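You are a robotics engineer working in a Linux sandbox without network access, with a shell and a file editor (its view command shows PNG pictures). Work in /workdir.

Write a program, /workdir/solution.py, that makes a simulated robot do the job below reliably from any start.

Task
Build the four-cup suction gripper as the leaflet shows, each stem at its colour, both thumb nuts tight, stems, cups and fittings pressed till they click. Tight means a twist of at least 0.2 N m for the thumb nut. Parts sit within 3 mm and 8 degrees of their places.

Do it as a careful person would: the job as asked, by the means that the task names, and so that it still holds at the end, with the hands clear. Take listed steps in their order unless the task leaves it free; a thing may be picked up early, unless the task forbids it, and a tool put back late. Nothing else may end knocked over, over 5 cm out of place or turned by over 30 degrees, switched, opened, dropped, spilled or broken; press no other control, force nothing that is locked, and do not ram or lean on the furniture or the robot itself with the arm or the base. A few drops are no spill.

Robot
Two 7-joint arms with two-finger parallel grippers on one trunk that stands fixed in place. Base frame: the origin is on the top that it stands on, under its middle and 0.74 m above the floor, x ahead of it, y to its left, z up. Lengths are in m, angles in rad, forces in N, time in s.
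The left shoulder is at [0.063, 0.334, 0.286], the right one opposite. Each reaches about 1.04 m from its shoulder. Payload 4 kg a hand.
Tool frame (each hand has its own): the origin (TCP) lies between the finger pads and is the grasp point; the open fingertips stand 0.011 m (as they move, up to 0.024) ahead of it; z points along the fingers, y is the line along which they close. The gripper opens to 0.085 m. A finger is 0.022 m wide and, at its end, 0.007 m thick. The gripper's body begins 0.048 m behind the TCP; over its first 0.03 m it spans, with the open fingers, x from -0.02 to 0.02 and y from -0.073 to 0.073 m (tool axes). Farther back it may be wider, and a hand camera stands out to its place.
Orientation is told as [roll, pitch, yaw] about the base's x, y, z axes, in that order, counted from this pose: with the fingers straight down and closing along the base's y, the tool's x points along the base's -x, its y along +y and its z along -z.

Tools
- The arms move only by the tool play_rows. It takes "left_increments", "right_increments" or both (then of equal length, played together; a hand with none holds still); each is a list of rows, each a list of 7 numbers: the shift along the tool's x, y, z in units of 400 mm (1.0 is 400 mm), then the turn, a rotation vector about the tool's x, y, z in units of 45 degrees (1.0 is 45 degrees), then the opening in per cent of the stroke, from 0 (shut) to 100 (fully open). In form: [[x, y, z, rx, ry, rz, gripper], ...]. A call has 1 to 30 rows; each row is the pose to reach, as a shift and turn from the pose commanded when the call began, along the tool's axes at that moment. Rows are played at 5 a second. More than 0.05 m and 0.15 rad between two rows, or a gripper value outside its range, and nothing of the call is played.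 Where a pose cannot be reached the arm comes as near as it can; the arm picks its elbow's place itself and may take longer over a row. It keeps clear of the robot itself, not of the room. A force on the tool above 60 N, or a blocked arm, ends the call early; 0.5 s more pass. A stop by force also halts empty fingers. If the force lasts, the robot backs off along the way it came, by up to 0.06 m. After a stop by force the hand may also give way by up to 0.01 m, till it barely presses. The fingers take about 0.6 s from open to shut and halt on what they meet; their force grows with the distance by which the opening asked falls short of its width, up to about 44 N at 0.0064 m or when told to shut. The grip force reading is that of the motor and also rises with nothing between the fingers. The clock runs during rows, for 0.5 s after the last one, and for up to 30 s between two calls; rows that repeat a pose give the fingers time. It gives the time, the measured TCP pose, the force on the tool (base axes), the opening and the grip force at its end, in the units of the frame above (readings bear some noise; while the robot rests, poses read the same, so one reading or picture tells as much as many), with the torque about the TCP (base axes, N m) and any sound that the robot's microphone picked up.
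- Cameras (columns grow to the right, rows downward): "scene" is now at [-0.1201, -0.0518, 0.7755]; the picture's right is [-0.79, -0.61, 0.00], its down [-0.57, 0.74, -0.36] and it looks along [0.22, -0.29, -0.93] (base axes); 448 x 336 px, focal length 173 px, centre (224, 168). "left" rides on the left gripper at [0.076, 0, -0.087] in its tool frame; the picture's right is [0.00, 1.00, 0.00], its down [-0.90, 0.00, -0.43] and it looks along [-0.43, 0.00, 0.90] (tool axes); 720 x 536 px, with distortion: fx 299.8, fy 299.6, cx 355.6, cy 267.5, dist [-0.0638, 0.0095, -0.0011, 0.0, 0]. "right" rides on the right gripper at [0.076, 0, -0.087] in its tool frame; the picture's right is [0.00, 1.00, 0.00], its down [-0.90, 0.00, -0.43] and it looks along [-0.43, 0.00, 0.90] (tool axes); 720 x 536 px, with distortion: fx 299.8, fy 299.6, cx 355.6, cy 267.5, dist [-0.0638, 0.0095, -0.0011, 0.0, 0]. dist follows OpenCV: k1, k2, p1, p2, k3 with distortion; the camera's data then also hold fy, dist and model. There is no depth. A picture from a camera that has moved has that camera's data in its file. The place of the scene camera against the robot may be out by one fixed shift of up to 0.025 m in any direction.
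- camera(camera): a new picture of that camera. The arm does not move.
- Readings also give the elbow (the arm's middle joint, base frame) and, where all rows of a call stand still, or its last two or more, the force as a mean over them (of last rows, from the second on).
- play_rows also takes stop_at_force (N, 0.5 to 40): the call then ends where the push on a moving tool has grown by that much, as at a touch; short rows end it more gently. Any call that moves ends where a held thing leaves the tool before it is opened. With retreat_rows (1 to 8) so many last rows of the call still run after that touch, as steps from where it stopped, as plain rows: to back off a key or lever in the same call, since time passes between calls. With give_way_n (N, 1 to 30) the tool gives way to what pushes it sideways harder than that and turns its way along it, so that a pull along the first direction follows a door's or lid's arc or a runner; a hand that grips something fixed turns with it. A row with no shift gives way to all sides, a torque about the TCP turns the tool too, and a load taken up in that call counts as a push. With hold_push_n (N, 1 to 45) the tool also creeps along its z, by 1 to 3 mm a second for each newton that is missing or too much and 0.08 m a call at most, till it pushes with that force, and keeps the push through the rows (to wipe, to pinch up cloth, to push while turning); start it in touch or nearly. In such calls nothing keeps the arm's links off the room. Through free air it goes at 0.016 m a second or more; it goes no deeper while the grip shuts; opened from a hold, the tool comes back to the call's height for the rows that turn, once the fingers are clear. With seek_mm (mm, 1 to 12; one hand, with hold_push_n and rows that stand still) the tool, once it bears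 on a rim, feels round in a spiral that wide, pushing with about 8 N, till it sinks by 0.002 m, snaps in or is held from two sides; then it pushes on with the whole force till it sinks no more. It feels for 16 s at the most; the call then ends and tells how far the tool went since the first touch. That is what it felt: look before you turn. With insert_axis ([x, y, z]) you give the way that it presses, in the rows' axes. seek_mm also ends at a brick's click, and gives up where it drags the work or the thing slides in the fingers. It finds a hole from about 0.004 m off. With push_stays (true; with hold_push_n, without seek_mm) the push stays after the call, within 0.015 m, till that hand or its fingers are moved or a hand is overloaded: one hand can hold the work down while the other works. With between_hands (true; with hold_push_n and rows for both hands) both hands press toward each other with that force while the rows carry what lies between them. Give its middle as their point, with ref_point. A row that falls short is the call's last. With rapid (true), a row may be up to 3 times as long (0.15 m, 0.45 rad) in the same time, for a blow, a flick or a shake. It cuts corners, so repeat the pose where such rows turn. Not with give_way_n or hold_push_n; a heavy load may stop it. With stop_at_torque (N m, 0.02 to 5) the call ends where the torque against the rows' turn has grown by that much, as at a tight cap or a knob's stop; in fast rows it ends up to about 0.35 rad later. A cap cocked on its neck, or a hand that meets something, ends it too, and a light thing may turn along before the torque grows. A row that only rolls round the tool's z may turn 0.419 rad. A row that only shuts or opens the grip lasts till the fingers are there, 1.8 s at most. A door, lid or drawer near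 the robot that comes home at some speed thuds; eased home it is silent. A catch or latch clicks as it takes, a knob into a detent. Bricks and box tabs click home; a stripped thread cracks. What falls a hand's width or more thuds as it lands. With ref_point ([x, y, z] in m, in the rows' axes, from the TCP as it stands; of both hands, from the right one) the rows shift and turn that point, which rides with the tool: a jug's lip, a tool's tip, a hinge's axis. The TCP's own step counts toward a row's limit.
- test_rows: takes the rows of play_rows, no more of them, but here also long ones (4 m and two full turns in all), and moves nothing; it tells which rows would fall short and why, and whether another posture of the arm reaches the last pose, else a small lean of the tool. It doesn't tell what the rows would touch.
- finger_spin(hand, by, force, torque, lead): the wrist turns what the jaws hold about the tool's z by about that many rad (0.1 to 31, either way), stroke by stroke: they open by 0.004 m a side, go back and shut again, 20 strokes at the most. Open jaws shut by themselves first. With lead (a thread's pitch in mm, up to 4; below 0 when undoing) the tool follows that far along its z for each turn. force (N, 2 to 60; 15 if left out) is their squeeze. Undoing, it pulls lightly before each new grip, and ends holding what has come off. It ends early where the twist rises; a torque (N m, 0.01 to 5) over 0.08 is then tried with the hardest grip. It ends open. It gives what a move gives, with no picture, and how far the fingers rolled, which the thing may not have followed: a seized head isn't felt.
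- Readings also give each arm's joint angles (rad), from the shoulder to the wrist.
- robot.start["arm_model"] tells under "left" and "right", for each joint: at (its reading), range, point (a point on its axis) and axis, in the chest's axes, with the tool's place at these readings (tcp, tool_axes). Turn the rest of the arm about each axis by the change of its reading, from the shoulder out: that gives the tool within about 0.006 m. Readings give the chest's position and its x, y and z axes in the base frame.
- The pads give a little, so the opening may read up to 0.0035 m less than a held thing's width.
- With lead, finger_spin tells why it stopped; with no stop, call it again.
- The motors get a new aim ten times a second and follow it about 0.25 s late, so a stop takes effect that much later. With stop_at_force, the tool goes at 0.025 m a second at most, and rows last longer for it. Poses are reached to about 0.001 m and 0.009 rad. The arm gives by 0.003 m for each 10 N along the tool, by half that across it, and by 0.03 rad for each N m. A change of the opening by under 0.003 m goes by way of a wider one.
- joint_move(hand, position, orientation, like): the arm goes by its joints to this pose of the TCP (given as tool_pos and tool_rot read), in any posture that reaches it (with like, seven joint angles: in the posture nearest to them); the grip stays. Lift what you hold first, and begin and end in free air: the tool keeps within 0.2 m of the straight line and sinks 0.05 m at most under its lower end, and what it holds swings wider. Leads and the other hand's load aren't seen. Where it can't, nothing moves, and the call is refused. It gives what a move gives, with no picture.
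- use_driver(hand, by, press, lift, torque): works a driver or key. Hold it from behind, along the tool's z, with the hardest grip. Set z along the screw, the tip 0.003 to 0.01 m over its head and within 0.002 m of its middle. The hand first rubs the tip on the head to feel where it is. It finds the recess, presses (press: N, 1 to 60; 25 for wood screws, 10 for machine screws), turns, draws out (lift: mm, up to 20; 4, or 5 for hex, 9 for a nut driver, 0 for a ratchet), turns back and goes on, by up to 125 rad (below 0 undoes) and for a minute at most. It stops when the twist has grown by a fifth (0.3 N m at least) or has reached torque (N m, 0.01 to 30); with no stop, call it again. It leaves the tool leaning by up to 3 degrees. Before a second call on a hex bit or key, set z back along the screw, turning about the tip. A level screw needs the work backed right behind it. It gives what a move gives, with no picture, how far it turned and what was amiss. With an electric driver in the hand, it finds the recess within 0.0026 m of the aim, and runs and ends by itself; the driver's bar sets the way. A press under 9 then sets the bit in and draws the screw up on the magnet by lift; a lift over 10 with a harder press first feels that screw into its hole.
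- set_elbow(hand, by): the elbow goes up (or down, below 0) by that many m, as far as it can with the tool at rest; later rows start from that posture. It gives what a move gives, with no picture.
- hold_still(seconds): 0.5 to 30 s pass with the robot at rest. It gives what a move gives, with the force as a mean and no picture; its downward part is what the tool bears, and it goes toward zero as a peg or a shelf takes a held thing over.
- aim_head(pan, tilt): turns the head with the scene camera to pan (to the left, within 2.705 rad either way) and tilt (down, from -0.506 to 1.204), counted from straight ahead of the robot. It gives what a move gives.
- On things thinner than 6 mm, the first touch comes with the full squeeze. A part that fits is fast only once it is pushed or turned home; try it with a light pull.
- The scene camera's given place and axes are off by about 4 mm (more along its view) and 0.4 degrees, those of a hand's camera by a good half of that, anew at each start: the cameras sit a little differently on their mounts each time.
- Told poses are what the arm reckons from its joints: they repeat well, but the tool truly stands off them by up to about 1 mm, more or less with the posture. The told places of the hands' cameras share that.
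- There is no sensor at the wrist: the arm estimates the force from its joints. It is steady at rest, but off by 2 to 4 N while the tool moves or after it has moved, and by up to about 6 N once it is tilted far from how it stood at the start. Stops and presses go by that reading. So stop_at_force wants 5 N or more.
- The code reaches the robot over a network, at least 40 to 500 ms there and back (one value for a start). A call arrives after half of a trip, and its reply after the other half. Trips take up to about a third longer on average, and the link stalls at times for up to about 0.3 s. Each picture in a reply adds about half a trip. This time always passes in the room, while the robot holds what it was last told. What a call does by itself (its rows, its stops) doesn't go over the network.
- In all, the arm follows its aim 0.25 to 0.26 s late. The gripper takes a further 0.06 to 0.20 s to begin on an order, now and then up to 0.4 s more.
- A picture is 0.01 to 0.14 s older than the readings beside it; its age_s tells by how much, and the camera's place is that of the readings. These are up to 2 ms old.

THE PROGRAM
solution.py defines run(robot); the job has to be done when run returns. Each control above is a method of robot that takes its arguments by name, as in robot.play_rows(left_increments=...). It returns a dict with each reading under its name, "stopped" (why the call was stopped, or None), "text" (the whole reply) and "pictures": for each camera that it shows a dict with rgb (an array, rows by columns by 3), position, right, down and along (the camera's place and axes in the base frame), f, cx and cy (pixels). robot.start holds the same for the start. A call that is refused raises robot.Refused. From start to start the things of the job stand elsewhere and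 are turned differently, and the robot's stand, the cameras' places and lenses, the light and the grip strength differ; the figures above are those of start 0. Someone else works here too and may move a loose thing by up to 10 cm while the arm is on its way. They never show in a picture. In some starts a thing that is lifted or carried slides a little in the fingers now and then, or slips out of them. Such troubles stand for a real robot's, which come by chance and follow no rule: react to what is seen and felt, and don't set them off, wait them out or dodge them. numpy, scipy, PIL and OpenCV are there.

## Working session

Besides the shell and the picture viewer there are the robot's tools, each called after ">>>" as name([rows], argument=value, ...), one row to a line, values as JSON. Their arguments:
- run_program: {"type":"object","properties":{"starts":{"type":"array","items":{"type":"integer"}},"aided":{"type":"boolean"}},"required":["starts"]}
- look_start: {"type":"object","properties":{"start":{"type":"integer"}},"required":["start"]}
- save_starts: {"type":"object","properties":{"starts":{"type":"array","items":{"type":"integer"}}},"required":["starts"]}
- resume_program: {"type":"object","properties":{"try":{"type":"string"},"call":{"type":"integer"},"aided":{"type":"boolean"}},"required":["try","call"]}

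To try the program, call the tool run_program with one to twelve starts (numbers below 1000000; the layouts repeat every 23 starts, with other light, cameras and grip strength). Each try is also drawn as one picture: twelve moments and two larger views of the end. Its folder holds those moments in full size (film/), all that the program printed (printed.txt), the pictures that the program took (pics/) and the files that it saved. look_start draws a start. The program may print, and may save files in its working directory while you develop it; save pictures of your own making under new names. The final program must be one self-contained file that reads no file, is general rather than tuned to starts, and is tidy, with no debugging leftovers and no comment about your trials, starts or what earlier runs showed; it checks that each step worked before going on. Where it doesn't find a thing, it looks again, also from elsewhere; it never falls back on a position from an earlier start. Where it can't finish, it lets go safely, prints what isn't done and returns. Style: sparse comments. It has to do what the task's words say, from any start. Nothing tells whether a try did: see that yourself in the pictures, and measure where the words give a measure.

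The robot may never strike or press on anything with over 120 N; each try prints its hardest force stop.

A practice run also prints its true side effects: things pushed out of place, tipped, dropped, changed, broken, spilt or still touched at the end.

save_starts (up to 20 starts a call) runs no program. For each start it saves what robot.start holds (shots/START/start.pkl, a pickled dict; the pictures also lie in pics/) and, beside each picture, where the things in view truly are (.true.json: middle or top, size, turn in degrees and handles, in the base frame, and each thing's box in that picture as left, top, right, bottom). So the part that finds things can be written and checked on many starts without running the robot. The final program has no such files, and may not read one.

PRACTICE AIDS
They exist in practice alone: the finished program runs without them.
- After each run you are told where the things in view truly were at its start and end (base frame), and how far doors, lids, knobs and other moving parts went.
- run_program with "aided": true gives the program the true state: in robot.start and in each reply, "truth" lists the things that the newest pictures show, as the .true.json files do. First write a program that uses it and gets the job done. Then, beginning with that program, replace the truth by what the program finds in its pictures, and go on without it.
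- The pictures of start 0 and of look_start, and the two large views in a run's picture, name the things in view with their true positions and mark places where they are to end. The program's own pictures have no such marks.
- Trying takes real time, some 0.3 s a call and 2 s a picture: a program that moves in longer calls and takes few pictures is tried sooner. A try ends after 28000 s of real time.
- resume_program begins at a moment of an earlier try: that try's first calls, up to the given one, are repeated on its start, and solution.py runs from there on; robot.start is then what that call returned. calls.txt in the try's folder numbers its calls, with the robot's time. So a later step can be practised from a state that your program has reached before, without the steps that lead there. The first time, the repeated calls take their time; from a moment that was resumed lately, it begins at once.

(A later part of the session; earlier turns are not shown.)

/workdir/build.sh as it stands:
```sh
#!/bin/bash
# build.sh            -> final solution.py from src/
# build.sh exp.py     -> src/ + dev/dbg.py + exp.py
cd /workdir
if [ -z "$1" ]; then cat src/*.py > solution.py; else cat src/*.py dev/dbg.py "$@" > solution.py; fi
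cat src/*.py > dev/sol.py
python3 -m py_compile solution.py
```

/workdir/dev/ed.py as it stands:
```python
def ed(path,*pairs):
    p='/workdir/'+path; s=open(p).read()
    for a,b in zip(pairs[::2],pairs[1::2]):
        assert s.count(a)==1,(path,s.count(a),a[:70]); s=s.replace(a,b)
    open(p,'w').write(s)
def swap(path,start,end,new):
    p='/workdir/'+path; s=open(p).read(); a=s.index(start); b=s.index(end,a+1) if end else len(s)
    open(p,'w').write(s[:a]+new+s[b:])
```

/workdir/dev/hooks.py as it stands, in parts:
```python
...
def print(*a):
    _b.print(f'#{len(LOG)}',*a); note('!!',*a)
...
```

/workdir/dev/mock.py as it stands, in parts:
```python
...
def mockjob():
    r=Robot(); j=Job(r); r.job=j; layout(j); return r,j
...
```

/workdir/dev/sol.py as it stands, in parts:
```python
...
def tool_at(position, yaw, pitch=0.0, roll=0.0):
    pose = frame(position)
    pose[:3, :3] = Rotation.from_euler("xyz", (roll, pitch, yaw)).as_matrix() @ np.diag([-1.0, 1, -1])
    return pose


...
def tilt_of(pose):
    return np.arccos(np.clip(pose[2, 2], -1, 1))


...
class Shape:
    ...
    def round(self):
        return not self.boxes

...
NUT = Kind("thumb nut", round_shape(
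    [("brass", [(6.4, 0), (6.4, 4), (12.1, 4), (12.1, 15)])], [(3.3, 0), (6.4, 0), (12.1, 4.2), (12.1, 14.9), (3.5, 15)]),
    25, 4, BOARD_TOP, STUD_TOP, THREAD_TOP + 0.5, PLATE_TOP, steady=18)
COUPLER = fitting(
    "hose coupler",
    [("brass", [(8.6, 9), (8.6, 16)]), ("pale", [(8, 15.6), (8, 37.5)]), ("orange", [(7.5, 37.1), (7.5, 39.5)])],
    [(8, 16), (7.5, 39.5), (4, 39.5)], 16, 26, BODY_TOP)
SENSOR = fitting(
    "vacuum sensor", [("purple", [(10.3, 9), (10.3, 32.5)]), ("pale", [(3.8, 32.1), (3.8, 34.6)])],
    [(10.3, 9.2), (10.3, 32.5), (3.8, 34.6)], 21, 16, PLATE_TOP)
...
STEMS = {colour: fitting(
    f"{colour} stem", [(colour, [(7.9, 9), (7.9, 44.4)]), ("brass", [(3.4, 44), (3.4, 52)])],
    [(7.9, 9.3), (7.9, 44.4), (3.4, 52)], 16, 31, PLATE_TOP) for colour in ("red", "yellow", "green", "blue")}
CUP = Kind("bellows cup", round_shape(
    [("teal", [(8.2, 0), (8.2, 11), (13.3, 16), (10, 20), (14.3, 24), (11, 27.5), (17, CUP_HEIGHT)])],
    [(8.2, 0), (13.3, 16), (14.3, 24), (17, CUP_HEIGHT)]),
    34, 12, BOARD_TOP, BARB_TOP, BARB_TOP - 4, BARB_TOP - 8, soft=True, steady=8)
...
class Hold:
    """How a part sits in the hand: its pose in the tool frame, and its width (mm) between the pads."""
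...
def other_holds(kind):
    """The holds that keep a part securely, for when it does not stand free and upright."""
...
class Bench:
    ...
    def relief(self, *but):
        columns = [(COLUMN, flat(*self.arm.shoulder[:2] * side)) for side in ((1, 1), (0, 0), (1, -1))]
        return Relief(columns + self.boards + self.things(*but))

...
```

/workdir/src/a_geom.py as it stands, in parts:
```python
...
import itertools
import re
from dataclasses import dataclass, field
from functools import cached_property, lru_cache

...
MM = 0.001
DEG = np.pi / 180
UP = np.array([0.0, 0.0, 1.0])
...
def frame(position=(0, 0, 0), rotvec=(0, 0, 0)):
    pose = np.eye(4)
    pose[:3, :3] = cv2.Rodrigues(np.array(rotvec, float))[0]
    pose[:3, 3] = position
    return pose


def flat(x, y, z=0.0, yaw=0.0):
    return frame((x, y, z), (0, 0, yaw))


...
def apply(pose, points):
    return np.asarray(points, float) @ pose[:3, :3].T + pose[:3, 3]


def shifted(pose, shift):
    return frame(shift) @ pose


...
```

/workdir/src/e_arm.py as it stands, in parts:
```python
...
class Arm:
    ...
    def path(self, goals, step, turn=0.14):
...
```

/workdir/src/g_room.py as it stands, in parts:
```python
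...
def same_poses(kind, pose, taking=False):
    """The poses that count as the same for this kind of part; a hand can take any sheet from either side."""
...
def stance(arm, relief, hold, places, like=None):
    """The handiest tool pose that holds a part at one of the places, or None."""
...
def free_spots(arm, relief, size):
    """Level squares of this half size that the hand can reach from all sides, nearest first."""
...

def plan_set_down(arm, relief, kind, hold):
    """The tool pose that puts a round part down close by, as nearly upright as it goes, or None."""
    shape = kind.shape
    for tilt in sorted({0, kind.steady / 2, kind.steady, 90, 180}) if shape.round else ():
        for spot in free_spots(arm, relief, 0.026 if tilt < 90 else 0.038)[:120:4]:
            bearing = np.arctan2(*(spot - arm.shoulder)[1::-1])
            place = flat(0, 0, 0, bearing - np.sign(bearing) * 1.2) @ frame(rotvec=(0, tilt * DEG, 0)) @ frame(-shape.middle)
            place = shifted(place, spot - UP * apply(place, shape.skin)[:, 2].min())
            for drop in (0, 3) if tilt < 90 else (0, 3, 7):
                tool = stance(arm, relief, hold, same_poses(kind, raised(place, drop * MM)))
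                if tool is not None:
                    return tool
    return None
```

```bash
cd /workdir && cat > /tmp/e2.py <<'EOF'
from ed import *
ed('src/a_geom.py','import re\n','import re\nfrom contextlib import suppress\n')
swap('src/g_room.py','def plan_set_down',None,'''def plan_set_down(arm, relief, kind, hold):
    """The tool pose that puts a round part down close by, as nearly upright as it goes, or None."""
    shape = kind.shape
    for tilt in sorted({0, kind.steady / 2, kind.steady, 90, 110, 180}) if shape.round else ():
        for spot in free_spots(arm, relief, 0.026 if tilt < 90 else 0.038)[:120:4]:
            bearing = np.arctan2(*(spot - arm.shoulder)[1::-1])
            for drop, heading in itertools.product((0, 3) if tilt < 90 else (0, 3, 7), (1.2, -1.2, 1.7, -1.7, 2.2, -2.2)):
                place = flat(0, 0, 0, bearing - np.sign(bearing) * heading) @ frame(rotvec=(0, tilt * DEG, 0)) @ frame(-shape.middle)
                place = shifted(place, spot + UP * (drop * MM - apply(place, shape.skin)[:, 2].min()))
                tool = stance(arm, relief, hold, same_poses(kind, place))
                if tool is not None:
                    return tool
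    return None
''')
EOF
PYTHONPATH=dev python3 /tmp/e2.py; ./build.sh; python3 /tmp/t3.py 1
```

```text
filter plug 6090 holds 0.6s
  [ 0.2 -0.3  0. ] ax[0. 0. 1.]: [lean 20 a 20 w 18] mount 1s
  [ 0.24 -0.01  0.02] ax[-0.8  0.5  0. ]: [lean 10 a 80 w 18] down[0.19 0.16] t30 [lean 20 a 10 w 18] mount 5s
  [ 0.21 -0.23  0.01] ax[0.7 0.7 0. ]: [lean 20 a 70 w 18] down[ 0.29 -0.59] t15 [lean 5 a 10 w 18] mount 5s
  [ 0.23 -0.38  0.01] ax[-0.  0. -1.]: [lean 20 a 20 w 18] mount 1s
thumb nut 5694 holds 0.6s
  [ 0.22 -0.3   0.  ] ax[0. 0. 1.]: [lean 20 a 20 w 24] mount 1s
  [0.16 0.02 0.02] ax[ 0.7 -0.8  0. ]: [lean 15 a 90 w 15] down[0.18 0.19] t90 [lean 40 a 50 w 24] mount 2s
  [ 0.15 -0.11  0.02] ax[-0.2 -1.   0. ]: [lean 15 a 90 w 15] down[0.16 0.18] t90 [lean 40 a 50 w 24] mount 2s
  [ 0.33 -0.33  0.05] ax[ 0.  0. -1.]: [lean 50 a 130 w 24] down[ 0.28 -0.64] t90 [lean 40 a 50 w 24] mount 3s
hose coupler 3501 holds 0.3s
  [ 0.21 -0.3   0.  ] ax[0. 0. 1.]: [lean 20 a 20 w 16] mount 1s
  [ 0.14 -0.09  0.02] ax[ 0.9 -0.5  0. ]: NOGRASP 0s
  [ 0.19 -0.29  0.01] ax[-0.4  0.9  0. ]: [lean 40 a 50 w 16] mount 0s
  [ 0.15 -0.34  0.04] ax[-0.  0. -1.]: [lean 50 a 130 w 17] down[ 0.2  -0.78] t90 [lean 40 a 50 w 16] mount 1s
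vacuum sensor 3832 holds 0.3s
  [ 0.17 -0.3   0.  ] ax[0. 0. 1.]: [lean 30 a 30 w 21] mount 1s
  [ 0.24 -0.05  0.02] ax[-0.6 -0.8  0. ]: [lean 0 a 90 w 21] down[0.21 0.18] t90 [lean 40 a 50 w 21] mount 1s
  [ 0.34 -0.29  0.04] ax[-1.  -0.3  0. ]: [lean 0 a 90 w 21] down[0.27 0.18] t90 [lean 40 a 50 w 21] mount 1s
  [ 0.2  -0.46  0.03] ax[-0.  0. -1.]: [lean 50 a 130 w 21] down[ 0.22 -0.78] t90 [lean 40 a 50 w 21] mount 1s
brass silencer 3312 holds 0.3s
  [ 0.22 -0.3   0.  ] ax[0. 0. 1.]: [lean 20 a 20 w 15] mount 1s
  [ 0.2  -0.28  0.01] ax[-0.9  0.5  0. ]: [lean 30 a 120 w 15] down[0.15 0.18] t90 [lean 50 a 40 w 15] mount 1s
  [ 0.2  -0.35  0.01] ax[-0.4  0.9  0. ]: [lean 50 a 40 w 14] mount 0s
  [ 0.22 -0.15  0.04] ax[ 0. -0. -1.]: [lean 50 a 130 w 17] down[0.24 0.18] t90 [lean 50 a 40 w 15] mount 2s
green stem 4404 holds 0.4s
  [ 0.22 -0.3   0.  ] ax[0. 0. 1.]: [lean 20 a 20 w 16] mount 2s
  [ 0.33 -0.4   0.04] ax[-0.1 -1.   0. ]: [lean 40 a 50 w 16] mount 1s
  [ 0.19 -0.29  0.01] ax[0.1 1.  0. ]: [lean 40 a 50 w 16] mount 0s
  [ 0.33 -0.27  0.09] ax[ 0. -0. -1.]: [lean 50 a 130 w 16] down[0.23 0.18] t90 [lean 40 a 50 w 16] mount 3s
bellows cup 1867 holds 0.3s
  [ 0.21 -0.3   0.  ] ax[0. 0. 1.]: [lean 20 a 20 w 34] mount 1s
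  [ 0.25 -0.27  0.02] ax[-1. -0.  0.]: [lean 20 a 110 w 34] down[0.22 0.18] t90 [lean 40 a 50 w 34] mount 1s
  [ 0.14 -0.2   0.02] ax[ 1.  -0.2  0. ]: [lean 30 a 60 w 34] down[0.19 0.16] t4 [lean 4 a 0 w 34] mount 0s
  [ 0.16 -0.23  0.03] ax[-0.  0. -1.]: [lean 50 a 130 w 16] down[0.2  0.18] t90 [lean 30 a 60 w 34] down[0.16 0.16] t4 [lean 4 a 0 w 34] mount 1s
```

```bash
cd /workdir && cat > /tmp/t4.py <<'EOF'
import sys,time; sys.path.insert(0,'/workdir/dev')
from mock import *
for kind in (STEMS['green'],COUPLER,SENSOR,NUT,CUP):
  r,j=mockjob(); j.body=flat(.315,-.31,0,np.pi/2); part=next(p for p in j.parts if p.kind is kind); rel=j.relief(part)
  for a in (120,130,138,146):
    hs=[h for h in other_holds(kind) if abs(h.askew/DEG-130)<1]
    h=min(hs,key=lambda h:h.flaw)
    for s in (1,-1):
        H=frame(rotvec=(0,s*(a-130)*DEG,0))@h.pose
        if abs(Hold(H,h.width).askew/DEG-a)<1: break
    j.arm.aim=tool_at((.28,-.55,.1),np.pi); t=time.time()
    d=plan_set_down(j.arm,rel,kind,Hold(H,h.width))
    print(kind.name,a,None if d is None else ((d@H)[:3,3].round(3),round(tilt_of(d@H)/DEG),round(180-tilt_of(d)/DEG)),'%.1f'%(time.time()-t))
EOF
python3 /tmp/t4.py; time python3 dev/mock.py | tail -5
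```

```text
green stem 120 (array([ 0.256, -0.792,  0.023]), 110, 10) 0.5
green stem 130 (array([ 0.216, -0.79 ,  0.023]), 110, 20) 0.5
green stem 138 (array([ 0.234, -0.791,  0.015]), 90, 48) 0.2
green stem 146 (array([ 0.246, -0.792,  0.023]), 110, 36) 0.4
hose coupler 120 (array([ 0.25 , -0.791,  0.016]), 90, 30) 0.2
hose coupler 130 (array([ 0.23 , -0.8  ,  0.016]), 90, 40) 0.2
hose coupler 138 (array([ 0.28 , -0.792,  0.012]), 90, 48) 0.2
hose coupler 146 (array([ 0.272, -0.792,  0.024]), 110, 36) 0.4
vacuum sensor 120 (array([ 0.273, -0.792,  0.017]), 90, 30) 0.2
vacuum sensor 130 (array([ 0.253, -0.791,  0.017]), 90, 40) 0.2
vacuum sensor 138 (array([ 0.233, -0.779,  0.017]), 90, 48) 0.2
vacuum sensor 146 (array([ 0.224, -0.79 ,  0.021]), 110, 36) 0.4
thumb nut 120 (array([ 0.263, -0.642,  0.023]), 90, 30) 0.5
thumb nut 130 (array([ 0.263, -0.642,  0.023]), 90, 40) 0.5
thumb nut 138 (array([ 0.273, -0.642,  0.02 ]), 90, 48) 0.5
thumb nut 146 (array([ 0.263, -0.642,  0.028]), 110, 36) 0.7
bellows cup 120 (array([ 0.263, -0.791,  0.017]), 90, 30) 0.5
bellows cup 130 (array([ 0.233, -0.79 ,  0.017]), 90, 40) 0.5
bellows cup 138 (array([ 0.213, -0.79 ,  0.017]), 90, 48) 0.5
bellows cup 146 (array([ 0.244, -0.791,  0.028]), 110, 36) 0.7
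bellows cup -32 clock 608 calls 357 cpu 0.3
bellows cup 32 clock 640 calls 378 cpu 0.3
bellows cup 96 clock 672 calls 399 cpu 0.3
The gripper is built.
686.9000000000062 404
real	0m7.631s
user	0m9.633s
sys	0m0.305s
```

```bash
cd /workdir && cat /tmp/t2.py; time python3 /tmp/t2.py 22 29 33 37 2>&1 | tail -30
```

```text
import sys,time; sys.path.insert(0,'/workdir/dev')
from mock import *
for st in map(int,sys.argv[2:]):
    R=Run((int(sys.argv[1]),st)); c=R.cams(); T=sum((R.log[k-1].get('truth',[]) for k in c[:12]),[]); t0=time.time()
    r=Robot(); j=Job(r); r.job=j; j.arm.eye=R.shot(c[0]).eye; seq=iter(c)
    j.go=lambda *a:None; j.arm.look=lambda:R.shot(next(seq))
    f0=sol.find
    def f(shape,shots,*a,**k):
        o=f0(shape,shots,*a,**k); print(next((n for kk,n in NAMES.items() if kk.shape is shape),'body' if shape is BODY else 'board')[:6],' '.join('%.0f'%(100*m) for m,p in o[:5 if shape in(PLUG.shape,CUP.shape) else 3 if shape is NUT.shape else 2]),end='|'); return o
    sol.find=f; j.survey(); sol.find=f0
    print('\n',st,'%.0fs'%(time.time()-t0),[round(1000*min([apart(p.pose,tp(t)) for t in T if t['name']==NAMES[p.kind]] or [0]),1) for p in j.parts],'yaw',round(yaw_of(j.body)/DEG),[(p[:2,3].round(3).tolist(),round(yaw_of(p)/DEG)) for _,p in j.boards])
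gasket 63 54|gasket 64 45|gasket 65 50|port p 78 52|gasket 86 53|port p 77 54|thumb  80 73|filter 72 69 68 64 32|board 38 28|body 59 35|board 62 44|bellow 70 68 63 61|red cu 59|yellow 61 26|green  53|blue c 56|vacuum 72 9|hose c 58|brass  68|board 69 50|
 29 45s [0.9, 0.7, 1.1, 0.8, 1.4, 1.2, 1.0, 0.9, 1.5, 58.7, 1.3, 1.1, 1.3, 0.5, 0.7, 1.1, 1.3, 1.0, 0.7] yaw 71 [([0.201, -0.619], 90), ([0.208, -0.012], 90)]
gasket 81 66|gasket 79 49|gasket 78 53|port p 75 50|gasket 85 52|port p 77 54|thumb  76 73|filter 73 72 67 64 33|board 33 22|body 55 33|board 64 45|bellow 68 67 62 60 1|red cu 58|yellow 63 26|green  53|blue c 53|vacuum 71 10|hose c 62 7|brass  63|board 73 51|
 33 43s [0.3, 0.4, 0.2, 0.4, 0.4, 0.2, 0.5, 0.5, 0.2, 0.2, 0.2, 0.2, 0.1, 0.4, 0.3, 0.3, 0.2, 0.2, 0.1] yaw 86 [([0.201, -0.62], 90), ([0.202, -0.001], 90)]
gasket 78 65|gasket 79 48|gasket 81 57|port p 80 53|gasket 87 54|port p 78 55|thumb  78 75|filter 74 74 71 63 29|board 37 28|body 58 36|board 70 50|bellow 69 66 62 61|red cu 52|yellow 62 27|green  54|blue c 53|vacuum 70 10|hose c 57 17|brass  60|board 79 57|
 37 43s [0.6, 0.6, 0.5, 0.7, 0.4, 0.4, 0.4, 0.4, 0, 0, 0, 0, 0.2, 0.4, 0.2, 0.1, 0.4, 0.3, 0.7] yaw 100 [([0.202, -0.62], 90), ([0.202, -0.0], 90)]
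real	2m12.101s
user	2m13.729s
sys	0m3.566s
```

```bash
cd /workdir && ./build.sh dev/hooks.py && rm -rf /tmp/src_023 && cp -r src /tmp/src_023
```

```text
(no output)
```

>>> run_program(starts=[41,42,43,44,45,46,47,48,49,50,51,52], aided=true)

```text
start 41: the program ran to its end; ended at 1011 s after 483 calls; force stops 0; side effects: none; picture: runs/023_start41/film.png
truly, at the start (base frame, m): gripper body middle [0.213, -0.296, 0.03], turned 96.0 degrees; filter plug middle [0.239, -0.721, 0.015], turned -93.0 degrees; filter plug middle [0.283, -0.694, 0.015], turned -93.0 degrees; filter plug middle [0.292, -0.544, 0.015], turned -93.0 degrees; filter plug middle [0.251, -0.512, 0.015], turned -93.0 degrees; gasket middle [0.194, -0.614, 0.022], turned 87.0 degrees; port plate middle [0.112, -0.609, 0.025], turned 87.0 degrees; thumb nut middle [0.244, -0.647, 0.016], turned -93.0 degrees; thumb nut middle [0.247, -0.587, 0.016], turned -93.0 degrees; hose coupler middle [0.27, -0.069, 0.031], turned 85.0 degrees; vacuum sensor middle [0.276, 0.001, 0.029], turned 85.0 degrees; brass silencer middle [0.282, 0.07, 0.033], turned 85.0 degrees; red cup stem middle [0.134, 0.043, 0.038], turned 85.0 degrees; yellow cup stem middle [0.123, -0.076, 0.038], turned 85.0 degrees; green cup stem middle [0.139, 0.103, 0.038], turned 85.0 degrees; blue cup stem middle [0.129, -0.016, 0.038], turned 85.0 degrees
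truly, at the end (base frame, m): gripper body middle [0.23, -0.305, 0.03], turned 94.0 degrees; gasket middle [0.23, -0.305, 0.037], turned 94.0 degrees; port plate middle [0.23, -0.305, 0.043], turned 94.0 degrees; thumb nut middle [0.235, -0.369, 0.056], turned -117.0 degrees; thumb nut middle [0.225, -0.241, 0.056], turned -109.0 degrees; hose coupler middle [0.239, -0.433, 0.046], turned 85.0 degrees; vacuum sensor middle [0.23, -0.305, 0.057], turned 85.0 degrees; brass silencer middle [0.22, -0.178, 0.047], turned 91.0 degrees; red cup stem middle [0.238, -0.401, 0.066], turned 81.0 degrees; yellow cup stem middle [0.233, -0.337, 0.066], turned 151.0 degrees; green cup stem middle [0.228, -0.273, 0.066], turned 149.0 degrees; blue cup stem middle [0.223, -0.209, 0.066], turned 90.0 degrees; bellows cup middle [0.238, -0.401, 0.102], turned -108.0 degrees; bellows cup middle [0.233, -0.337, 0.102], turned -107.0 degrees; bellows cup middle [0.228, -0.273, 0.102], turned -93.0 degrees; bellows cup middle [0.223, -0.209, 0.102], turned -73.0 degrees
#483 The gripper is built.

start 42: the program ran to its end; ended at 1058 s after 523 calls; force stops 0; side effects: none; picture: runs/023_start42/film.png
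truly, at the start (base frame, m): gripper body middle [0.196, -0.297, 0.03], turned 95.0 degrees; filter plug middle [0.247, -0.725, 0.015], turned -90.0 degrees; filter plug middle [0.29, -0.695, 0.015], turned -90.0 degrees; filter plug middle [0.29, -0.545, 0.015], turned -90.0 degrees; filter plug middle [0.247, -0.515, 0.015], turned -90.0 degrees; gasket middle [0.196, -0.62, 0.022], turned 90.0 degrees; port plate middle [0.114, -0.62, 0.025], turned 90.0 degrees; thumb nut middle [0.248, -0.65, 0.016], turned -90.0 degrees; thumb nut middle [0.248, -0.59, 0.016], turned -90.0 degrees; hose coupler middle [0.277, -0.056, 0.031], turned 95.0 degrees; vacuum sensor middle [0.271, 0.014, 0.029], turned 95.0 degrees; brass silencer middle [0.265, 0.084, 0.033], turned 95.0 degrees; red cup stem middle [0.124, 0.031, 0.038], turned 95.0 degrees; yellow cup stem middle [0.134, -0.088, 0.038], turned 95.0 degrees; green cup stem middle [0.118, 0.091, 0.038], turned 95.0 degrees; blue cup stem middle [0.129, -0.029, 0.038], turned 95.0 degrees
truly, at the end (base frame, m): gripper body middle [0.211, -0.306, 0.03], turned 94.0 degrees; gasket middle [0.211, -0.306, 0.037], turned 94.0 degrees; port plate middle [0.211, -0.305, 0.043], turned 94.0 degrees; thumb nut middle [0.215, -0.37, 0.056], turned -116.0 degrees; thumb nut middle [0.206, -0.242, 0.056], turned -104.0 degrees; hose coupler middle [0.219, -0.434, 0.046], turned 79.0 degrees; vacuum sensor middle [0.211, -0.305, 0.057], turned 102.0 degrees; brass silencer middle [0.202, -0.178, 0.047], turned 103.0 degrees; red cup stem middle [0.217, -0.401, 0.066], turned 83.0 degrees; yellow cup stem middle [0.213, -0.337, 0.066], turned 166.0 degrees; green cup stem middle [0.209, -0.273, 0.066], turned 164.0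 degrees; blue cup stem middle [0.205, -0.209, 0.066], turned 97.0 degrees; bellows cup middle [0.217, -0.401, 0.102], turned -106.0 degrees; bellows cup middle [0.213, -0.337, 0.102], turned -96.0 degrees; bellows cup middle [0.209, -0.273, 0.102], turned -92.0 degrees; bellows cup middle [0.205, -0.209, 0.102], turned -82.0 degrees
#330 vacuum sensor: it slipped out of the fingers; trying again
#523 The gripper is built.

start 43: the program ran to its end; ended at 1014 s after 501 calls; force stops 0; side effects: none; picture: runs/023_start43/film.png
truly, at the start (base frame, m): gripper body middle [0.197, -0.295, 0.03], turned 81.0 degrees; filter plug middle [0.208, -0.722, 0.015], turned -96.0 degrees; filter plug middle [0.254, -0.697, 0.015], turned -96.0 degrees; filter plug middle [0.27, -0.548, 0.015], turned -96.0 degrees; filter plug middle [0.231, -0.513, 0.015], turned -96.0 degrees; gasket middle [0.169, -0.612, 0.022], turned 84.0 degrees; port plate middle [0.087, -0.603, 0.025], turned 84.0 degrees; thumb nut middle [0.217, -0.647, 0.016], turned -96.0 degrees; thumb nut middle [0.224, -0.588, 0.016], turned -96.0 degrees; hose coupler middle [0.267, -0.07, 0.031], turned 90.0 degrees; bellows cup middle [0.194, -0.09, 0.025], turned -90.0 degrees; bellows cup middle [0.194, -0.03, 0.025], turned -90.0 degrees; bellows cup middle [0.194, 0.03, 0.025], turned -90.0 degrees; bellows cup middle [0.194, 0.09, 0.025], turned -90.0 degrees; parts board middle [0.175, -0.613, 0.01], turned 84.0 degrees
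truly, at the end (base frame, m): gripper body middle [0.275, -0.304, 0.03], turned 87.0 degrees; filter plug middle [0.281, -0.209, 0.027], turned -45.0 degrees; gasket middle [0.274, -0.305, 0.037], turned 87.0 degrees; port plate middle [0.274, -0.305, 0.043], turned 87.0 degrees; thumb nut middle [0.271, -0.368, 0.056], turned -124.0 degrees; thumb nut middle [0.279, -0.24, 0.057], turned 109.0 degrees; hose coupler middle [0.267, -0.432, 0.046], turned 75.0 degrees; vacuum sensor middle [0.274, -0.305, 0.057], turned 83.0 degrees; brass silencer middle [0.282, -0.176, 0.047], turned 84.0 degrees; red cup stem middle [0.269, -0.401, 0.066], turned 74.0 degrees; yellow cup stem middle [0.272, -0.337, 0.066], turned 149.0 degrees; green cup stem middle [0.276, -0.273, 0.066], turned 158.0 degrees; blue cup stem middle [0.28, -0.209, 0.066], turned 92.0 degrees; bellows cup middle [0.269, -0.401, 0.102], turned -112.0 degrees; bellows cup middle [0.272, -0.337, 0.102], turned -100.0 degrees; bellows cup middle [0.276, -0.273, 0.102], turned -104.0 degrees
#501 The gripper is built.

start 44: the program ran to its end; ended at 957 s after 510 calls; force stops 0; side effects: none; picture: runs/023_start44/film.png
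truly, at the start (base frame, m): gripper body middle [0.201, -0.301, 0.03], turned 90.0 degrees; filter plug middle [0.247, -0.725, 0.015], turned -90.0 degrees; filter plug middle [0.29, -0.695, 0.015], turned -90.0 degrees; filter plug middle [0.29, -0.545, 0.015], turned -90.0 degrees; filter plug middle [0.247, -0.515, 0.015], turned -90.0 degrees; gasket middle [0.196, -0.62, 0.022], turned 90.0 degrees; port plate middle [0.114, -0.62, 0.025], turned 90.0 degrees; thumb nut middle [0.248, -0.65, 0.016], turned -90.0 degrees; thumb nut middle [0.248, -0.59, 0.016], turned -90.0 degrees; hose coupler middle [0.278, -0.069, 0.031], turned 93.0 degrees; vacuum sensor middle [0.274, 0.001, 0.029], turned 93.0 degrees; brass silencer middle [0.271, 0.071, 0.033], turned 93.0 degrees; bellows cup middle [0.206, -0.092, 0.025], turned -87.0 degrees; bellows cup middle [0.203, -0.033, 0.025], turned -87.0 degrees; bellows cup middle [0.2, 0.027, 0.025], turned -87.0 degrees; bellows cup middle [0.197, 0.087, 0.025], turned -87.0 degrees
truly, at the end (base frame, m): gripper body middle [0.258, -0.31, 0.03], turned 89.0 degrees; gasket middle [0.258, -0.309, 0.037], turned 89.0 degrees; port plate middle [0.259, -0.309, 0.043], turned 89.0 degrees; thumb nut middle [0.257, -0.374, 0.056], turned -130.0 degrees; thumb nut middle [0.259, -0.246, 0.056], turned -106.0 degrees; hose coupler middle [0.256, -0.438, 0.046], turned 80.0 degrees; vacuum sensor middle [0.259, -0.309, 0.057], turned 87.0 degrees; brass silencer middle [0.261, -0.182, 0.047], turned 94.0 degrees; red cup stem middle [0.257, -0.405, 0.066], turned 89.0 degrees; yellow cup stem middle [0.258, -0.341, 0.066], turned 154.0 degrees; green cup stem middle [0.259, -0.277, 0.066], turned 166.0 degrees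; blue cup stem middle [0.261, -0.213, 0.066], turned 95.0 degrees; bellows cup middle [0.257, -0.405, 0.102], turned -109.0 degrees; bellows cup middle [0.258, -0.341, 0.102], turned -102.0 degrees; bellows cup middle [0.259, -0.277, 0.102], turned -102.0 degrees; bellows cup middle [0.261, -0.213, 0.102], turned -73.0 degrees
#510 The gripper is built.

start 45: the program ran to its end; ended at 1070 s after 487 calls; force stops 0; side effects: none; picture: runs/023_start45/film.png
truly, at the start (base frame, m): gripper body middle [0.196, -0.318, 0.03], turned 101.0 degrees; filter plug middle [0.247, -0.725, 0.015], turned -90.0 degrees; filter plug middle [0.29, -0.695, 0.015], turned -90.0 degrees; filter plug middle [0.29, -0.545, 0.015], turned -90.0 degrees; filter plug middle [0.247, -0.515, 0.015], turned -90.0 degrees; gasket middle [0.196, -0.62, 0.022], turned 90.0 degrees; port plate middle [0.114, -0.62, 0.025], turned 90.0 degrees; thumb nut middle [0.248, -0.65, 0.016], turned -90.0 degrees; thumb nut middle [0.248, -0.59, 0.016], turned -90.0 degrees; hose coupler middle [0.267, -0.07, 0.031], turned 90.0 degrees; vacuum sensor middle [0.267, 0.0, 0.029], turned 90.0 degrees; brass silencer middle [0.267, 0.07, 0.033], turned 90.0 degrees; red cup stem middle [0.122, 0.03, 0.038], turned 90.0 degrees; green cup stem middle [0.122, 0.09, 0.038], turned 90.0 degrees; blue cup stem middle [0.122, -0.03, 0.038], turned 90.0 degrees; bellows cup middle [0.194, -0.09, 0.025], turned -90.0 degrees
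truly, at the end (base frame, m): gripper body middle [0.262, -0.311, 0.03], turned 95.0 degrees; gasket middle [0.262, -0.311, 0.037], turned 95.0 degrees; port plate middle [0.262, -0.31, 0.043], turned 95.0 degrees; thumb nut middle [0.267, -0.375, 0.056], turned -119.0 degrees; thumb nut middle [0.256, -0.247, 0.056], turned -100.0 degrees; hose coupler middle [0.272, -0.438, 0.046], turned 83.0 degrees; vacuum sensor middle [0.262, -0.31, 0.057], turned 101.0 degrees; brass silencer middle [0.251, -0.183, 0.047], turned 94.0 degrees; red cup stem middle [0.27, -0.406, 0.066], turned 89.0 degrees; yellow cup stem middle [0.264, -0.342, 0.066], turned 163.0 degrees; green cup stem middle [0.259, -0.278, 0.066], turned 161.0 degrees; blue cup stem middle [0.253, -0.215, 0.066], turned 91.0 degrees; bellows cup middle [0.27, -0.406, 0.102], turned -95.0 degrees; bellows cup middle [0.264, -0.342, 0.102], turned -103.0 degrees; bellows cup middle [0.259, -0.278, 0.102], turned -101.0 degrees; bellows cup middle [0.253, -0.215, 0.102], turned -72.0 degrees
#55 filter plug: it is not where it was; trying again
#487 The gripper is built.

start 46: the program ran to its end; ended at 1001 s after 509 calls; force stops 0; side effects: none; picture: runs/023_start46/film.png
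truly, at the start (base frame, m): gripper body middle [0.189, -0.304, 0.03], turned 86.0 degrees; filter plug middle [0.247, -0.725, 0.015], turned -90.0 degrees; filter plug middle [0.29, -0.695, 0.015], turned -90.0 degrees; filter plug middle [0.29, -0.545, 0.015], turned -90.0 degrees; filter plug middle [0.247, -0.515, 0.015], turned -90.0 degrees; gasket middle [0.196, -0.62, 0.022], turned 90.0 degrees; port plate middle [0.114, -0.62, 0.025], turned 90.0 degrees; thumb nut middle [0.248, -0.65, 0.016], turned -90.0 degrees; thumb nut middle [0.248, -0.59, 0.016], turned -90.0 degrees; hose coupler middle [0.264, -0.074, 0.031], turned 86.0 degrees; vacuum sensor middle [0.268, -0.004, 0.029], turned 86.0 degrees; brass silencer middle [0.273, 0.066, 0.033], turned 86.0 degrees; red cup stem middle [0.126, 0.035, 0.038], turned 86.0 degrees; yellow cup stem middle [0.118, -0.084, 0.038], turned 86.0 degrees; green cup stem middle [0.13, 0.095, 0.038], turned 86.0 degrees; blue cup stem middle [0.122, -0.024, 0.038], turned 86.0 degrees
truly, at the end (base frame, m): gripper body middle [0.2, -0.307, 0.03], turned 87.0 degrees; gasket middle [0.201, -0.307, 0.036], turned 87.0 degrees; port plate middle [0.201, -0.307, 0.043], turned 87.0 degrees; thumb nut middle [0.197, -0.371, 0.056], turned -133.0 degrees; thumb nut middle [0.204, -0.243, 0.056], turned -112.0 degrees; hose coupler middle [0.193, -0.435, 0.046], turned 65.0 degrees; vacuum sensor middle [0.201, -0.307, 0.057], turned 82.0 degrees; brass silencer middle [0.208, -0.18, 0.047], turned 85.0 degrees; red cup stem middle [0.196, -0.403, 0.066], turned 74.0 degrees; yellow cup stem middle [0.199, -0.339, 0.066], turned 153.0 degrees; green cup stem middle [0.203, -0.275, 0.066], turned 153.0 degrees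; blue cup stem middle [0.206, -0.211, 0.066], turned 77.0 degrees; bellows cup middle [0.196, -0.403, 0.102], turned -117.0 degrees; bellows cup middle [0.199, -0.339, 0.102], turned -99.0 degrees; bellows cup middle [0.203, -0.275, 0.102], turned -114.0 degrees; bellows cup middle [0.206, -0.211, 0.102], turned -88.0 degrees
#509 The gripper is built.

start 47: the program ran to its end; ended at 1239 s after 555 calls; force stops 0; side effects: none; picture: runs/023_start47/film.png
truly, at the start (base frame, m): gripper body middle [0.203, -0.313, 0.03], turned 97.0 degrees; filter plug middle [0.282, -0.549, 0.015], turned -93.0 degrees; gasket middle [0.184, -0.619, 0.022], turned 87.0 degrees; port plate middle [0.102, -0.614, 0.025], turned 87.0 degrees; hose coupler middle [0.26, -0.085, 0.031], turned 86.0 degrees; vacuum sensor middle [0.264, -0.015, 0.029], turned 86.0 degrees; brass silencer middle [0.269, 0.055, 0.033], turned 86.0 degrees; bellows cup middle [0.186, -0.1, 0.025], turned -94.0 degrees; bellows cup middle [0.19, -0.04, 0.025], turned -94.0 degrees; bellows cup middle [0.193, 0.02, 0.025], turned -94.0 degrees; bellows cup middle [0.197, 0.08, 0.025], turned -94.0 degrees; parts board middle [0.2, -0.011, 0.01], turned 86.0 degrees; parts board middle [0.19, -0.619, 0.01], turned 87.0 degrees
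truly, at the end (base frame, m): gripper body middle [0.219, -0.315, 0.03], turned 95.0 degrees; gasket middle [0.22, -0.315, 0.036], turned 95.0 degrees; port plate middle [0.22, -0.314, 0.043], turned 95.0 degrees; thumb nut middle [0.226, -0.378, 0.056], turned -136.0 degrees; thumb nut middle [0.213, -0.251, 0.056], turned -119.0 degrees; vacuum sensor middle [0.22, -0.314, 0.057], turned 89.0 degrees; brass silencer middle [0.207, -0.187, 0.047], turned 91.0 degrees; red cup stem middle [0.228, -0.409, 0.066], turned 78.0 degrees; yellow cup stem middle [0.223, -0.346, 0.066], turned 164.0 degrees; green cup stem middle [0.217, -0.282, 0.066], turned 159.0 degrees; blue cup stem middle [0.211, -0.218, 0.066], turned 88.0 degrees; bellows cup middle [0.228, -0.409, 0.102], turned -105.0 degrees; bellows cup middle [0.223, -0.346, 0.102], turned -103.0 degrees; bellows cup middle [0.217, -0.282, 0.102], turned -93.0 degrees; bellows cup middle [0.211, -0.218, 0.102], turned -87.0 degrees; parts board middle [0.2, -0.011, 0.01], turned 86.0 degrees
#246 thumb nut: it does not get tight; trying again
#555 The gripper is built.

start 48: the program ran to its end; ended at 978 s after 482 calls; force stops 0; side effects: none; picture: runs/023_start48/film.png
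truly, at the start (base frame, m): gripper body middle [0.183, -0.319, 0.03], turned 87.0 degrees; filter plug middle [0.242, -0.721, 0.015], turned -92.0 degrees; filter plug middle [0.286, -0.693, 0.015], turned -92.0 degrees; filter plug middle [0.291, -0.543, 0.015], turned -92.0 degrees; filter plug middle [0.249, -0.512, 0.015], turned -92.0 degrees; gasket middle [0.195, -0.615, 0.022], turned 88.0 degrees; port plate middle [0.113, -0.612, 0.025], turned 88.0 degrees; thumb nut middle [0.246, -0.646, 0.016], turned -92.0 degrees; thumb nut middle [0.248, -0.587, 0.016], turned -92.0 degrees; hose coupler middle [0.264, -0.073, 0.031], turned 86.0 degrees; vacuum sensor middle [0.269, -0.003, 0.029], turned 86.0 degrees; brass silencer middle [0.274, 0.067, 0.033], turned 86.0 degrees; red cup stem middle [0.127, 0.037, 0.038], turned 86.0 degrees; yellow cup stem middle [0.118, -0.082, 0.038], turned 86.0 degrees; green cup stem middle [0.131, 0.097, 0.038], turned 86.0 degrees; blue cup stem middle [0.123, -0.023, 0.038], turned 86.0 degrees
truly, at the end (base frame, m): gripper body middle [0.211, -0.306, 0.03], turned 87.0 degrees; gasket middle [0.211, -0.305, 0.037], turned 87.0 degrees; port plate middle [0.211, -0.306, 0.043], turned 87.0 degrees; thumb nut middle [0.208, -0.37, 0.056], turned -125.0 degrees; thumb nut middle [0.214, -0.242, 0.056], turned -117.0 degrees; hose coupler middle [0.205, -0.434, 0.046], turned 66.0 degrees; vacuum sensor middle [0.211, -0.306, 0.057], turned 77.0 degrees; brass silencer middle [0.217, -0.178, 0.047], turned 89.0 degrees; red cup stem middle [0.207, -0.402, 0.066], turned 76.0 degrees; yellow cup stem middle [0.21, -0.338, 0.066], turned 152.0 degrees; green cup stem middle [0.213, -0.274, 0.066], turned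 154.0 degrees; blue cup stem middle [0.216, -0.21, 0.066], turned 86.0 degrees; bellows cup middle [0.207, -0.402, 0.102], turned -103.0 degrees; bellows cup middle [0.21, -0.338, 0.102], turned -102.0 degrees; bellows cup middle [0.213, -0.274, 0.102], turned -108.0 degrees; bellows cup middle [0.216, -0.21, 0.102], turned -87.0 degrees
#482 The gripper is built.

start 49: the program ran to its end; ended at 1045 s after 544 calls; force stops 0; side effects: none; picture: runs/023_start49/film.png
truly, at the start (base frame, m): gripper body middle [0.218, -0.291, 0.03], turned 93.0 degrees; filter plug middle [0.238, -0.722, 0.015], turned -93.0 degrees; filter plug middle [0.283, -0.694, 0.015], turned -93.0 degrees; filter plug middle [0.29, -0.544, 0.015], turned -93.0 degrees; filter plug middle [0.248, -0.512, 0.015], turned -93.0 degrees; gasket middle [0.192, -0.615, 0.022], turned 87.0 degrees; port plate middle [0.111, -0.611, 0.025], turned 87.0 degrees; thumb nut middle [0.243, -0.647, 0.016], turned -93.0 degrees; thumb nut middle [0.246, -0.587, 0.016], turned -93.0 degrees; hose coupler middle [0.267, -0.07, 0.031], turned 90.0 degrees; vacuum sensor middle [0.267, 0.0, 0.029], turned 90.0 degrees; brass silencer middle [0.267, 0.07, 0.033], turned 90.0 degrees; red cup stem middle [0.122, 0.03, 0.038], turned 90.0 degrees; yellow cup stem middle [0.122, -0.09, 0.038], turned 90.0 degrees; green cup stem middle [0.122, 0.09, 0.038], turned 90.0 degrees; blue cup stem middle [0.122, -0.03, 0.038], turned 90.0 degrees
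truly, at the end (base frame, m): gripper body middle [0.233, -0.305, 0.03], turned 93.0 degrees; gasket middle [0.232, -0.305, 0.037], turned 93.0 degrees; port plate middle [0.233, -0.304, 0.043], turned 93.0 degrees; thumb nut middle [0.236, -0.369, 0.056], turned -126.0 degrees; thumb nut middle [0.23, -0.241, 0.059], turned -108.0 degrees; hose coupler middle [0.239, -0.433, 0.046], turned 84.0 degrees; vacuum sensor middle [0.233, -0.304, 0.057], turned 85.0 degrees; brass silencer middle [0.227, -0.177, 0.047], turned 98.0 degrees; red cup stem middle [0.237, -0.4, 0.066], turned 88.0 degrees; yellow cup stem middle [0.234, -0.336, 0.066], turned 155.0 degrees; green cup stem middle [0.231, -0.273, 0.066], turned 161.0 degrees; blue cup stem middle [0.228, -0.209, 0.066], turned 99.0 degrees; bellows cup middle [0.237, -0.4, 0.102], turned -101.0 degrees; bellows cup middle [0.234, -0.336, 0.102], turned -94.0 degrees; bellows cup middle [0.231, -0.273, 0.102], turned -95.0 degrees; bellows cup middle [0.228, -0.209, 0.102], turned -86.0 degrees
#297 thumb nut: it does not get tight; trying again
#490 something came loose: pressing the yellow stem again
#544 The gripper is built.

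start 50: the program ran to its end; ended at 1205 s after 533 calls; force stops 0; side effects: none; picture: runs/023_start50/film.png
truly, at the start (base frame, m): gripper body middle [0.187, -0.316, 0.03], turned 94.0 degrees; filter plug middle [0.247, -0.725, 0.015], turned -90.0 degrees; filter plug middle [0.29, -0.695, 0.015], turned -90.0 degrees; filter plug middle [0.29, -0.545, 0.015], turned -90.0 degrees; filter plug middle [0.247, -0.515, 0.015], turned -90.0 degrees; gasket middle [0.196, -0.62, 0.022], turned 90.0 degrees; port plate middle [0.114, -0.62, 0.025], turned 90.0 degrees; thumb nut middle [0.248, -0.65, 0.016], turned -90.0 degrees; thumb nut middle [0.248, -0.59, 0.016], turned -90.0 degrees; hose coupler middle [0.268, -0.073, 0.031], turned 91.0 degrees; vacuum sensor middle [0.267, -0.003, 0.029], turned 91.0 degrees; brass silencer middle [0.265, 0.067, 0.033], turned 91.0 degrees; red cup stem middle [0.121, 0.023, 0.038], turned 91.0 degrees; yellow cup stem middle [0.124, -0.097, 0.038], turned 91.0 degrees; green cup stem middle [0.119, 0.083, 0.038], turned 91.0 degrees; blue cup stem middle [0.122, -0.037, 0.038], turned 91.0 degrees
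truly, at the end (base frame, m): gripper body middle [0.297, -0.311, 0.03], turned 90.0 degrees; gasket middle [0.297, -0.311, 0.037], turned 90.0 degrees; port plate middle [0.297, -0.311, 0.043], turned 90.0 degrees; thumb nut middle [0.297, -0.375, 0.056], turned -126.0 degrees; thumb nut middle [0.296, -0.247, 0.056], turned -107.0 degrees; hose coupler middle [0.297, -0.439, 0.046], turned 83.0 degrees; vacuum sensor middle [0.297, -0.311, 0.057], turned 91.0 degrees; brass silencer middle [0.296, -0.183, 0.047], turned 93.0 degrees; red cup stem middle [0.297, -0.407, 0.066], turned 78.0 degrees; yellow cup stem middle [0.297, -0.343, 0.066], turned 162.0 degrees; green cup stem middle [0.297, -0.279, 0.066], turned 162.0 degrees; blue cup stem middle [0.297, -0.215, 0.066], turned 96.0 degrees; bellows cup middle [0.297, -0.407, 0.102], turned -109.0 degrees; bellows cup middle [0.297, -0.343, 0.102], turned -98.0 degrees; bellows cup middle [0.297, -0.279, 0.102], turned -96.0 degrees; bellows cup middle [0.297, -0.215, 0.102], turned -81.0 degrees
#533 The gripper is built.

start 51: the program ran to its end; ended at 924 s after 485 calls; force stops 0; side effects: none; picture: runs/023_start51/film.png
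truly, at the start (base frame, m): gripper body middle [0.209, -0.324, 0.03], turned 94.0 degrees; filter plug middle [0.29, -0.695, 0.015], turned -90.0 degrees; filter plug middle [0.29, -0.545, 0.015], turned -90.0 degrees; filter plug middle [0.247, -0.515, 0.015], turned -90.0 degrees; gasket middle [0.196, -0.62, 0.022], turned 90.0 degrees; port plate middle [0.114, -0.62, 0.025], turned 90.0 degrees; thumb nut middle [0.248, -0.65, 0.016], turned -90.0 degrees; thumb nut middle [0.248, -0.59, 0.016], turned -90.0 degrees; hose coupler middle [0.255, -0.071, 0.031], turned 84.0 degrees; vacuum sensor middle [0.262, -0.001, 0.029], turned 84.0 degrees; brass silencer middle [0.27, 0.068, 0.033], turned 84.0 degrees; red cup stem middle [0.121, 0.044, 0.038], turned 84.0 degrees; green cup stem middle [0.128, 0.104, 0.038], turned 84.0 degrees; blue cup stem middle [0.115, -0.016, 0.038], turned 84.0 degrees; bellows cup middle [0.18, -0.083, 0.025], turned -96.0 degrees; bellows cup middle [0.187, -0.023, 0.025], turned -96.0 degrees
truly, at the end (base frame, m): gripper body middle [0.225, -0.309, 0.03], turned 93.0 degrees; gasket middle [0.226, -0.31, 0.037], turned 93.0 degrees; port plate middle [0.226, -0.309, 0.043], turned 93.0 degrees; thumb nut middle [0.228, -0.373, 0.056], turned -116.0 degrees; thumb nut middle [0.222, -0.245, 0.057], turned 144.0 degrees; hose coupler middle [0.231, -0.437, 0.046], turned 74.0 degrees; vacuum sensor middle [0.226, -0.309, 0.057], turned 85.0 degrees; brass silencer middle [0.219, -0.181, 0.047], turned 83.0 degrees; red cup stem middle [0.23, -0.405, 0.066], turned 76.0 degrees; yellow cup stem middle [0.227, -0.341, 0.066], turned 159.0 degrees; green cup stem middle [0.224, -0.277, 0.066], turned 149.0 degrees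; blue cup stem middle [0.221, -0.213, 0.066], turned 93.0 degrees; bellows cup middle [0.23, -0.405, 0.102], turned -105.0 degrees; bellows cup middle [0.227, -0.341, 0.102], turned -102.0 degrees; bellows cup middle [0.224, -0.277, 0.102], turned -97.0 degrees; bellows cup middle [0.221, -0.213, 0.102], turned -91.0 degrees
#485 The gripper is built.

start 52: the program ran to its end; ended at 1013 s after 505 calls; force stops 0; side effects: none; picture: runs/023_start52/film.png
truly, at the start (base frame, m): gripper body middle [0.216, -0.317, 0.03], turned 71.0 degrees; filter plug middle [0.247, -0.725, 0.015], turned -90.0 degrees; filter plug middle [0.29, -0.695, 0.015], turned -90.0 degrees; filter plug middle [0.29, -0.545, 0.015], turned -90.0 degrees; filter plug middle [0.247, -0.515, 0.015], turned -90.0 degrees; gasket middle [0.196, -0.62, 0.022], turned 90.0 degrees; port plate middle [0.114, -0.62, 0.025], turned 90.0 degrees; thumb nut middle [0.248, -0.65, 0.016], turned -90.0 degrees; thumb nut middle [0.248, -0.59, 0.016], turned -90.0 degrees; hose coupler middle [0.274, -0.081, 0.031], turned 90.0 degrees; vacuum sensor middle [0.274, -0.011, 0.029], turned 90.0 degrees; brass silencer middle [0.273, 0.059, 0.033], turned 90.0 degrees; red cup stem middle [0.129, 0.018, 0.038], turned 90.0 degrees; yellow cup stem middle [0.129, -0.102, 0.038], turned 90.0 degrees; green cup stem middle [0.128, 0.078, 0.038], turned 90.0 degrees; blue cup stem middle [0.129, -0.042, 0.038], turned 90.0 degrees
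truly, at the end (base frame, m): gripper body middle [0.236, -0.308, 0.03], turned 72.0 degrees; filter plug middle [0.267, -0.218, 0.027], turned -52.0 degrees; gasket middle [0.235, -0.309, 0.037], turned 72.0 degrees; port plate middle [0.235, -0.309, 0.043], turned 72.0 degrees; thumb nut middle [0.216, -0.369, 0.056], turned -136.0 degrees; thumb nut middle [0.256, -0.248, 0.056], turned -131.0 degrees; hose coupler middle [0.196, -0.43, 0.046], turned 67.0 degrees; vacuum sensor middle [0.235, -0.309, 0.057], turned 68.0 degrees; brass silencer middle [0.276, -0.187, 0.047], turned 80.0 degrees; red cup stem middle [0.205, -0.4, 0.066], turned 61.0 degrees; yellow cup stem middle [0.225, -0.339, 0.066], turned 141.0 degrees; green cup stem middle [0.245, -0.278, 0.066], turned 137.0 degrees; blue cup stem middle [0.266, -0.218, 0.066], turned 76.0 degrees; bellows cup middle [0.205, -0.4, 0.102], turned -119.0 degrees; bellows cup middle [0.225, -0.339, 0.102], turned -125.0 degrees; bellows cup middle [0.245, -0.278, 0.102], turned -119.0 degrees
#505 The gripper is built.
```

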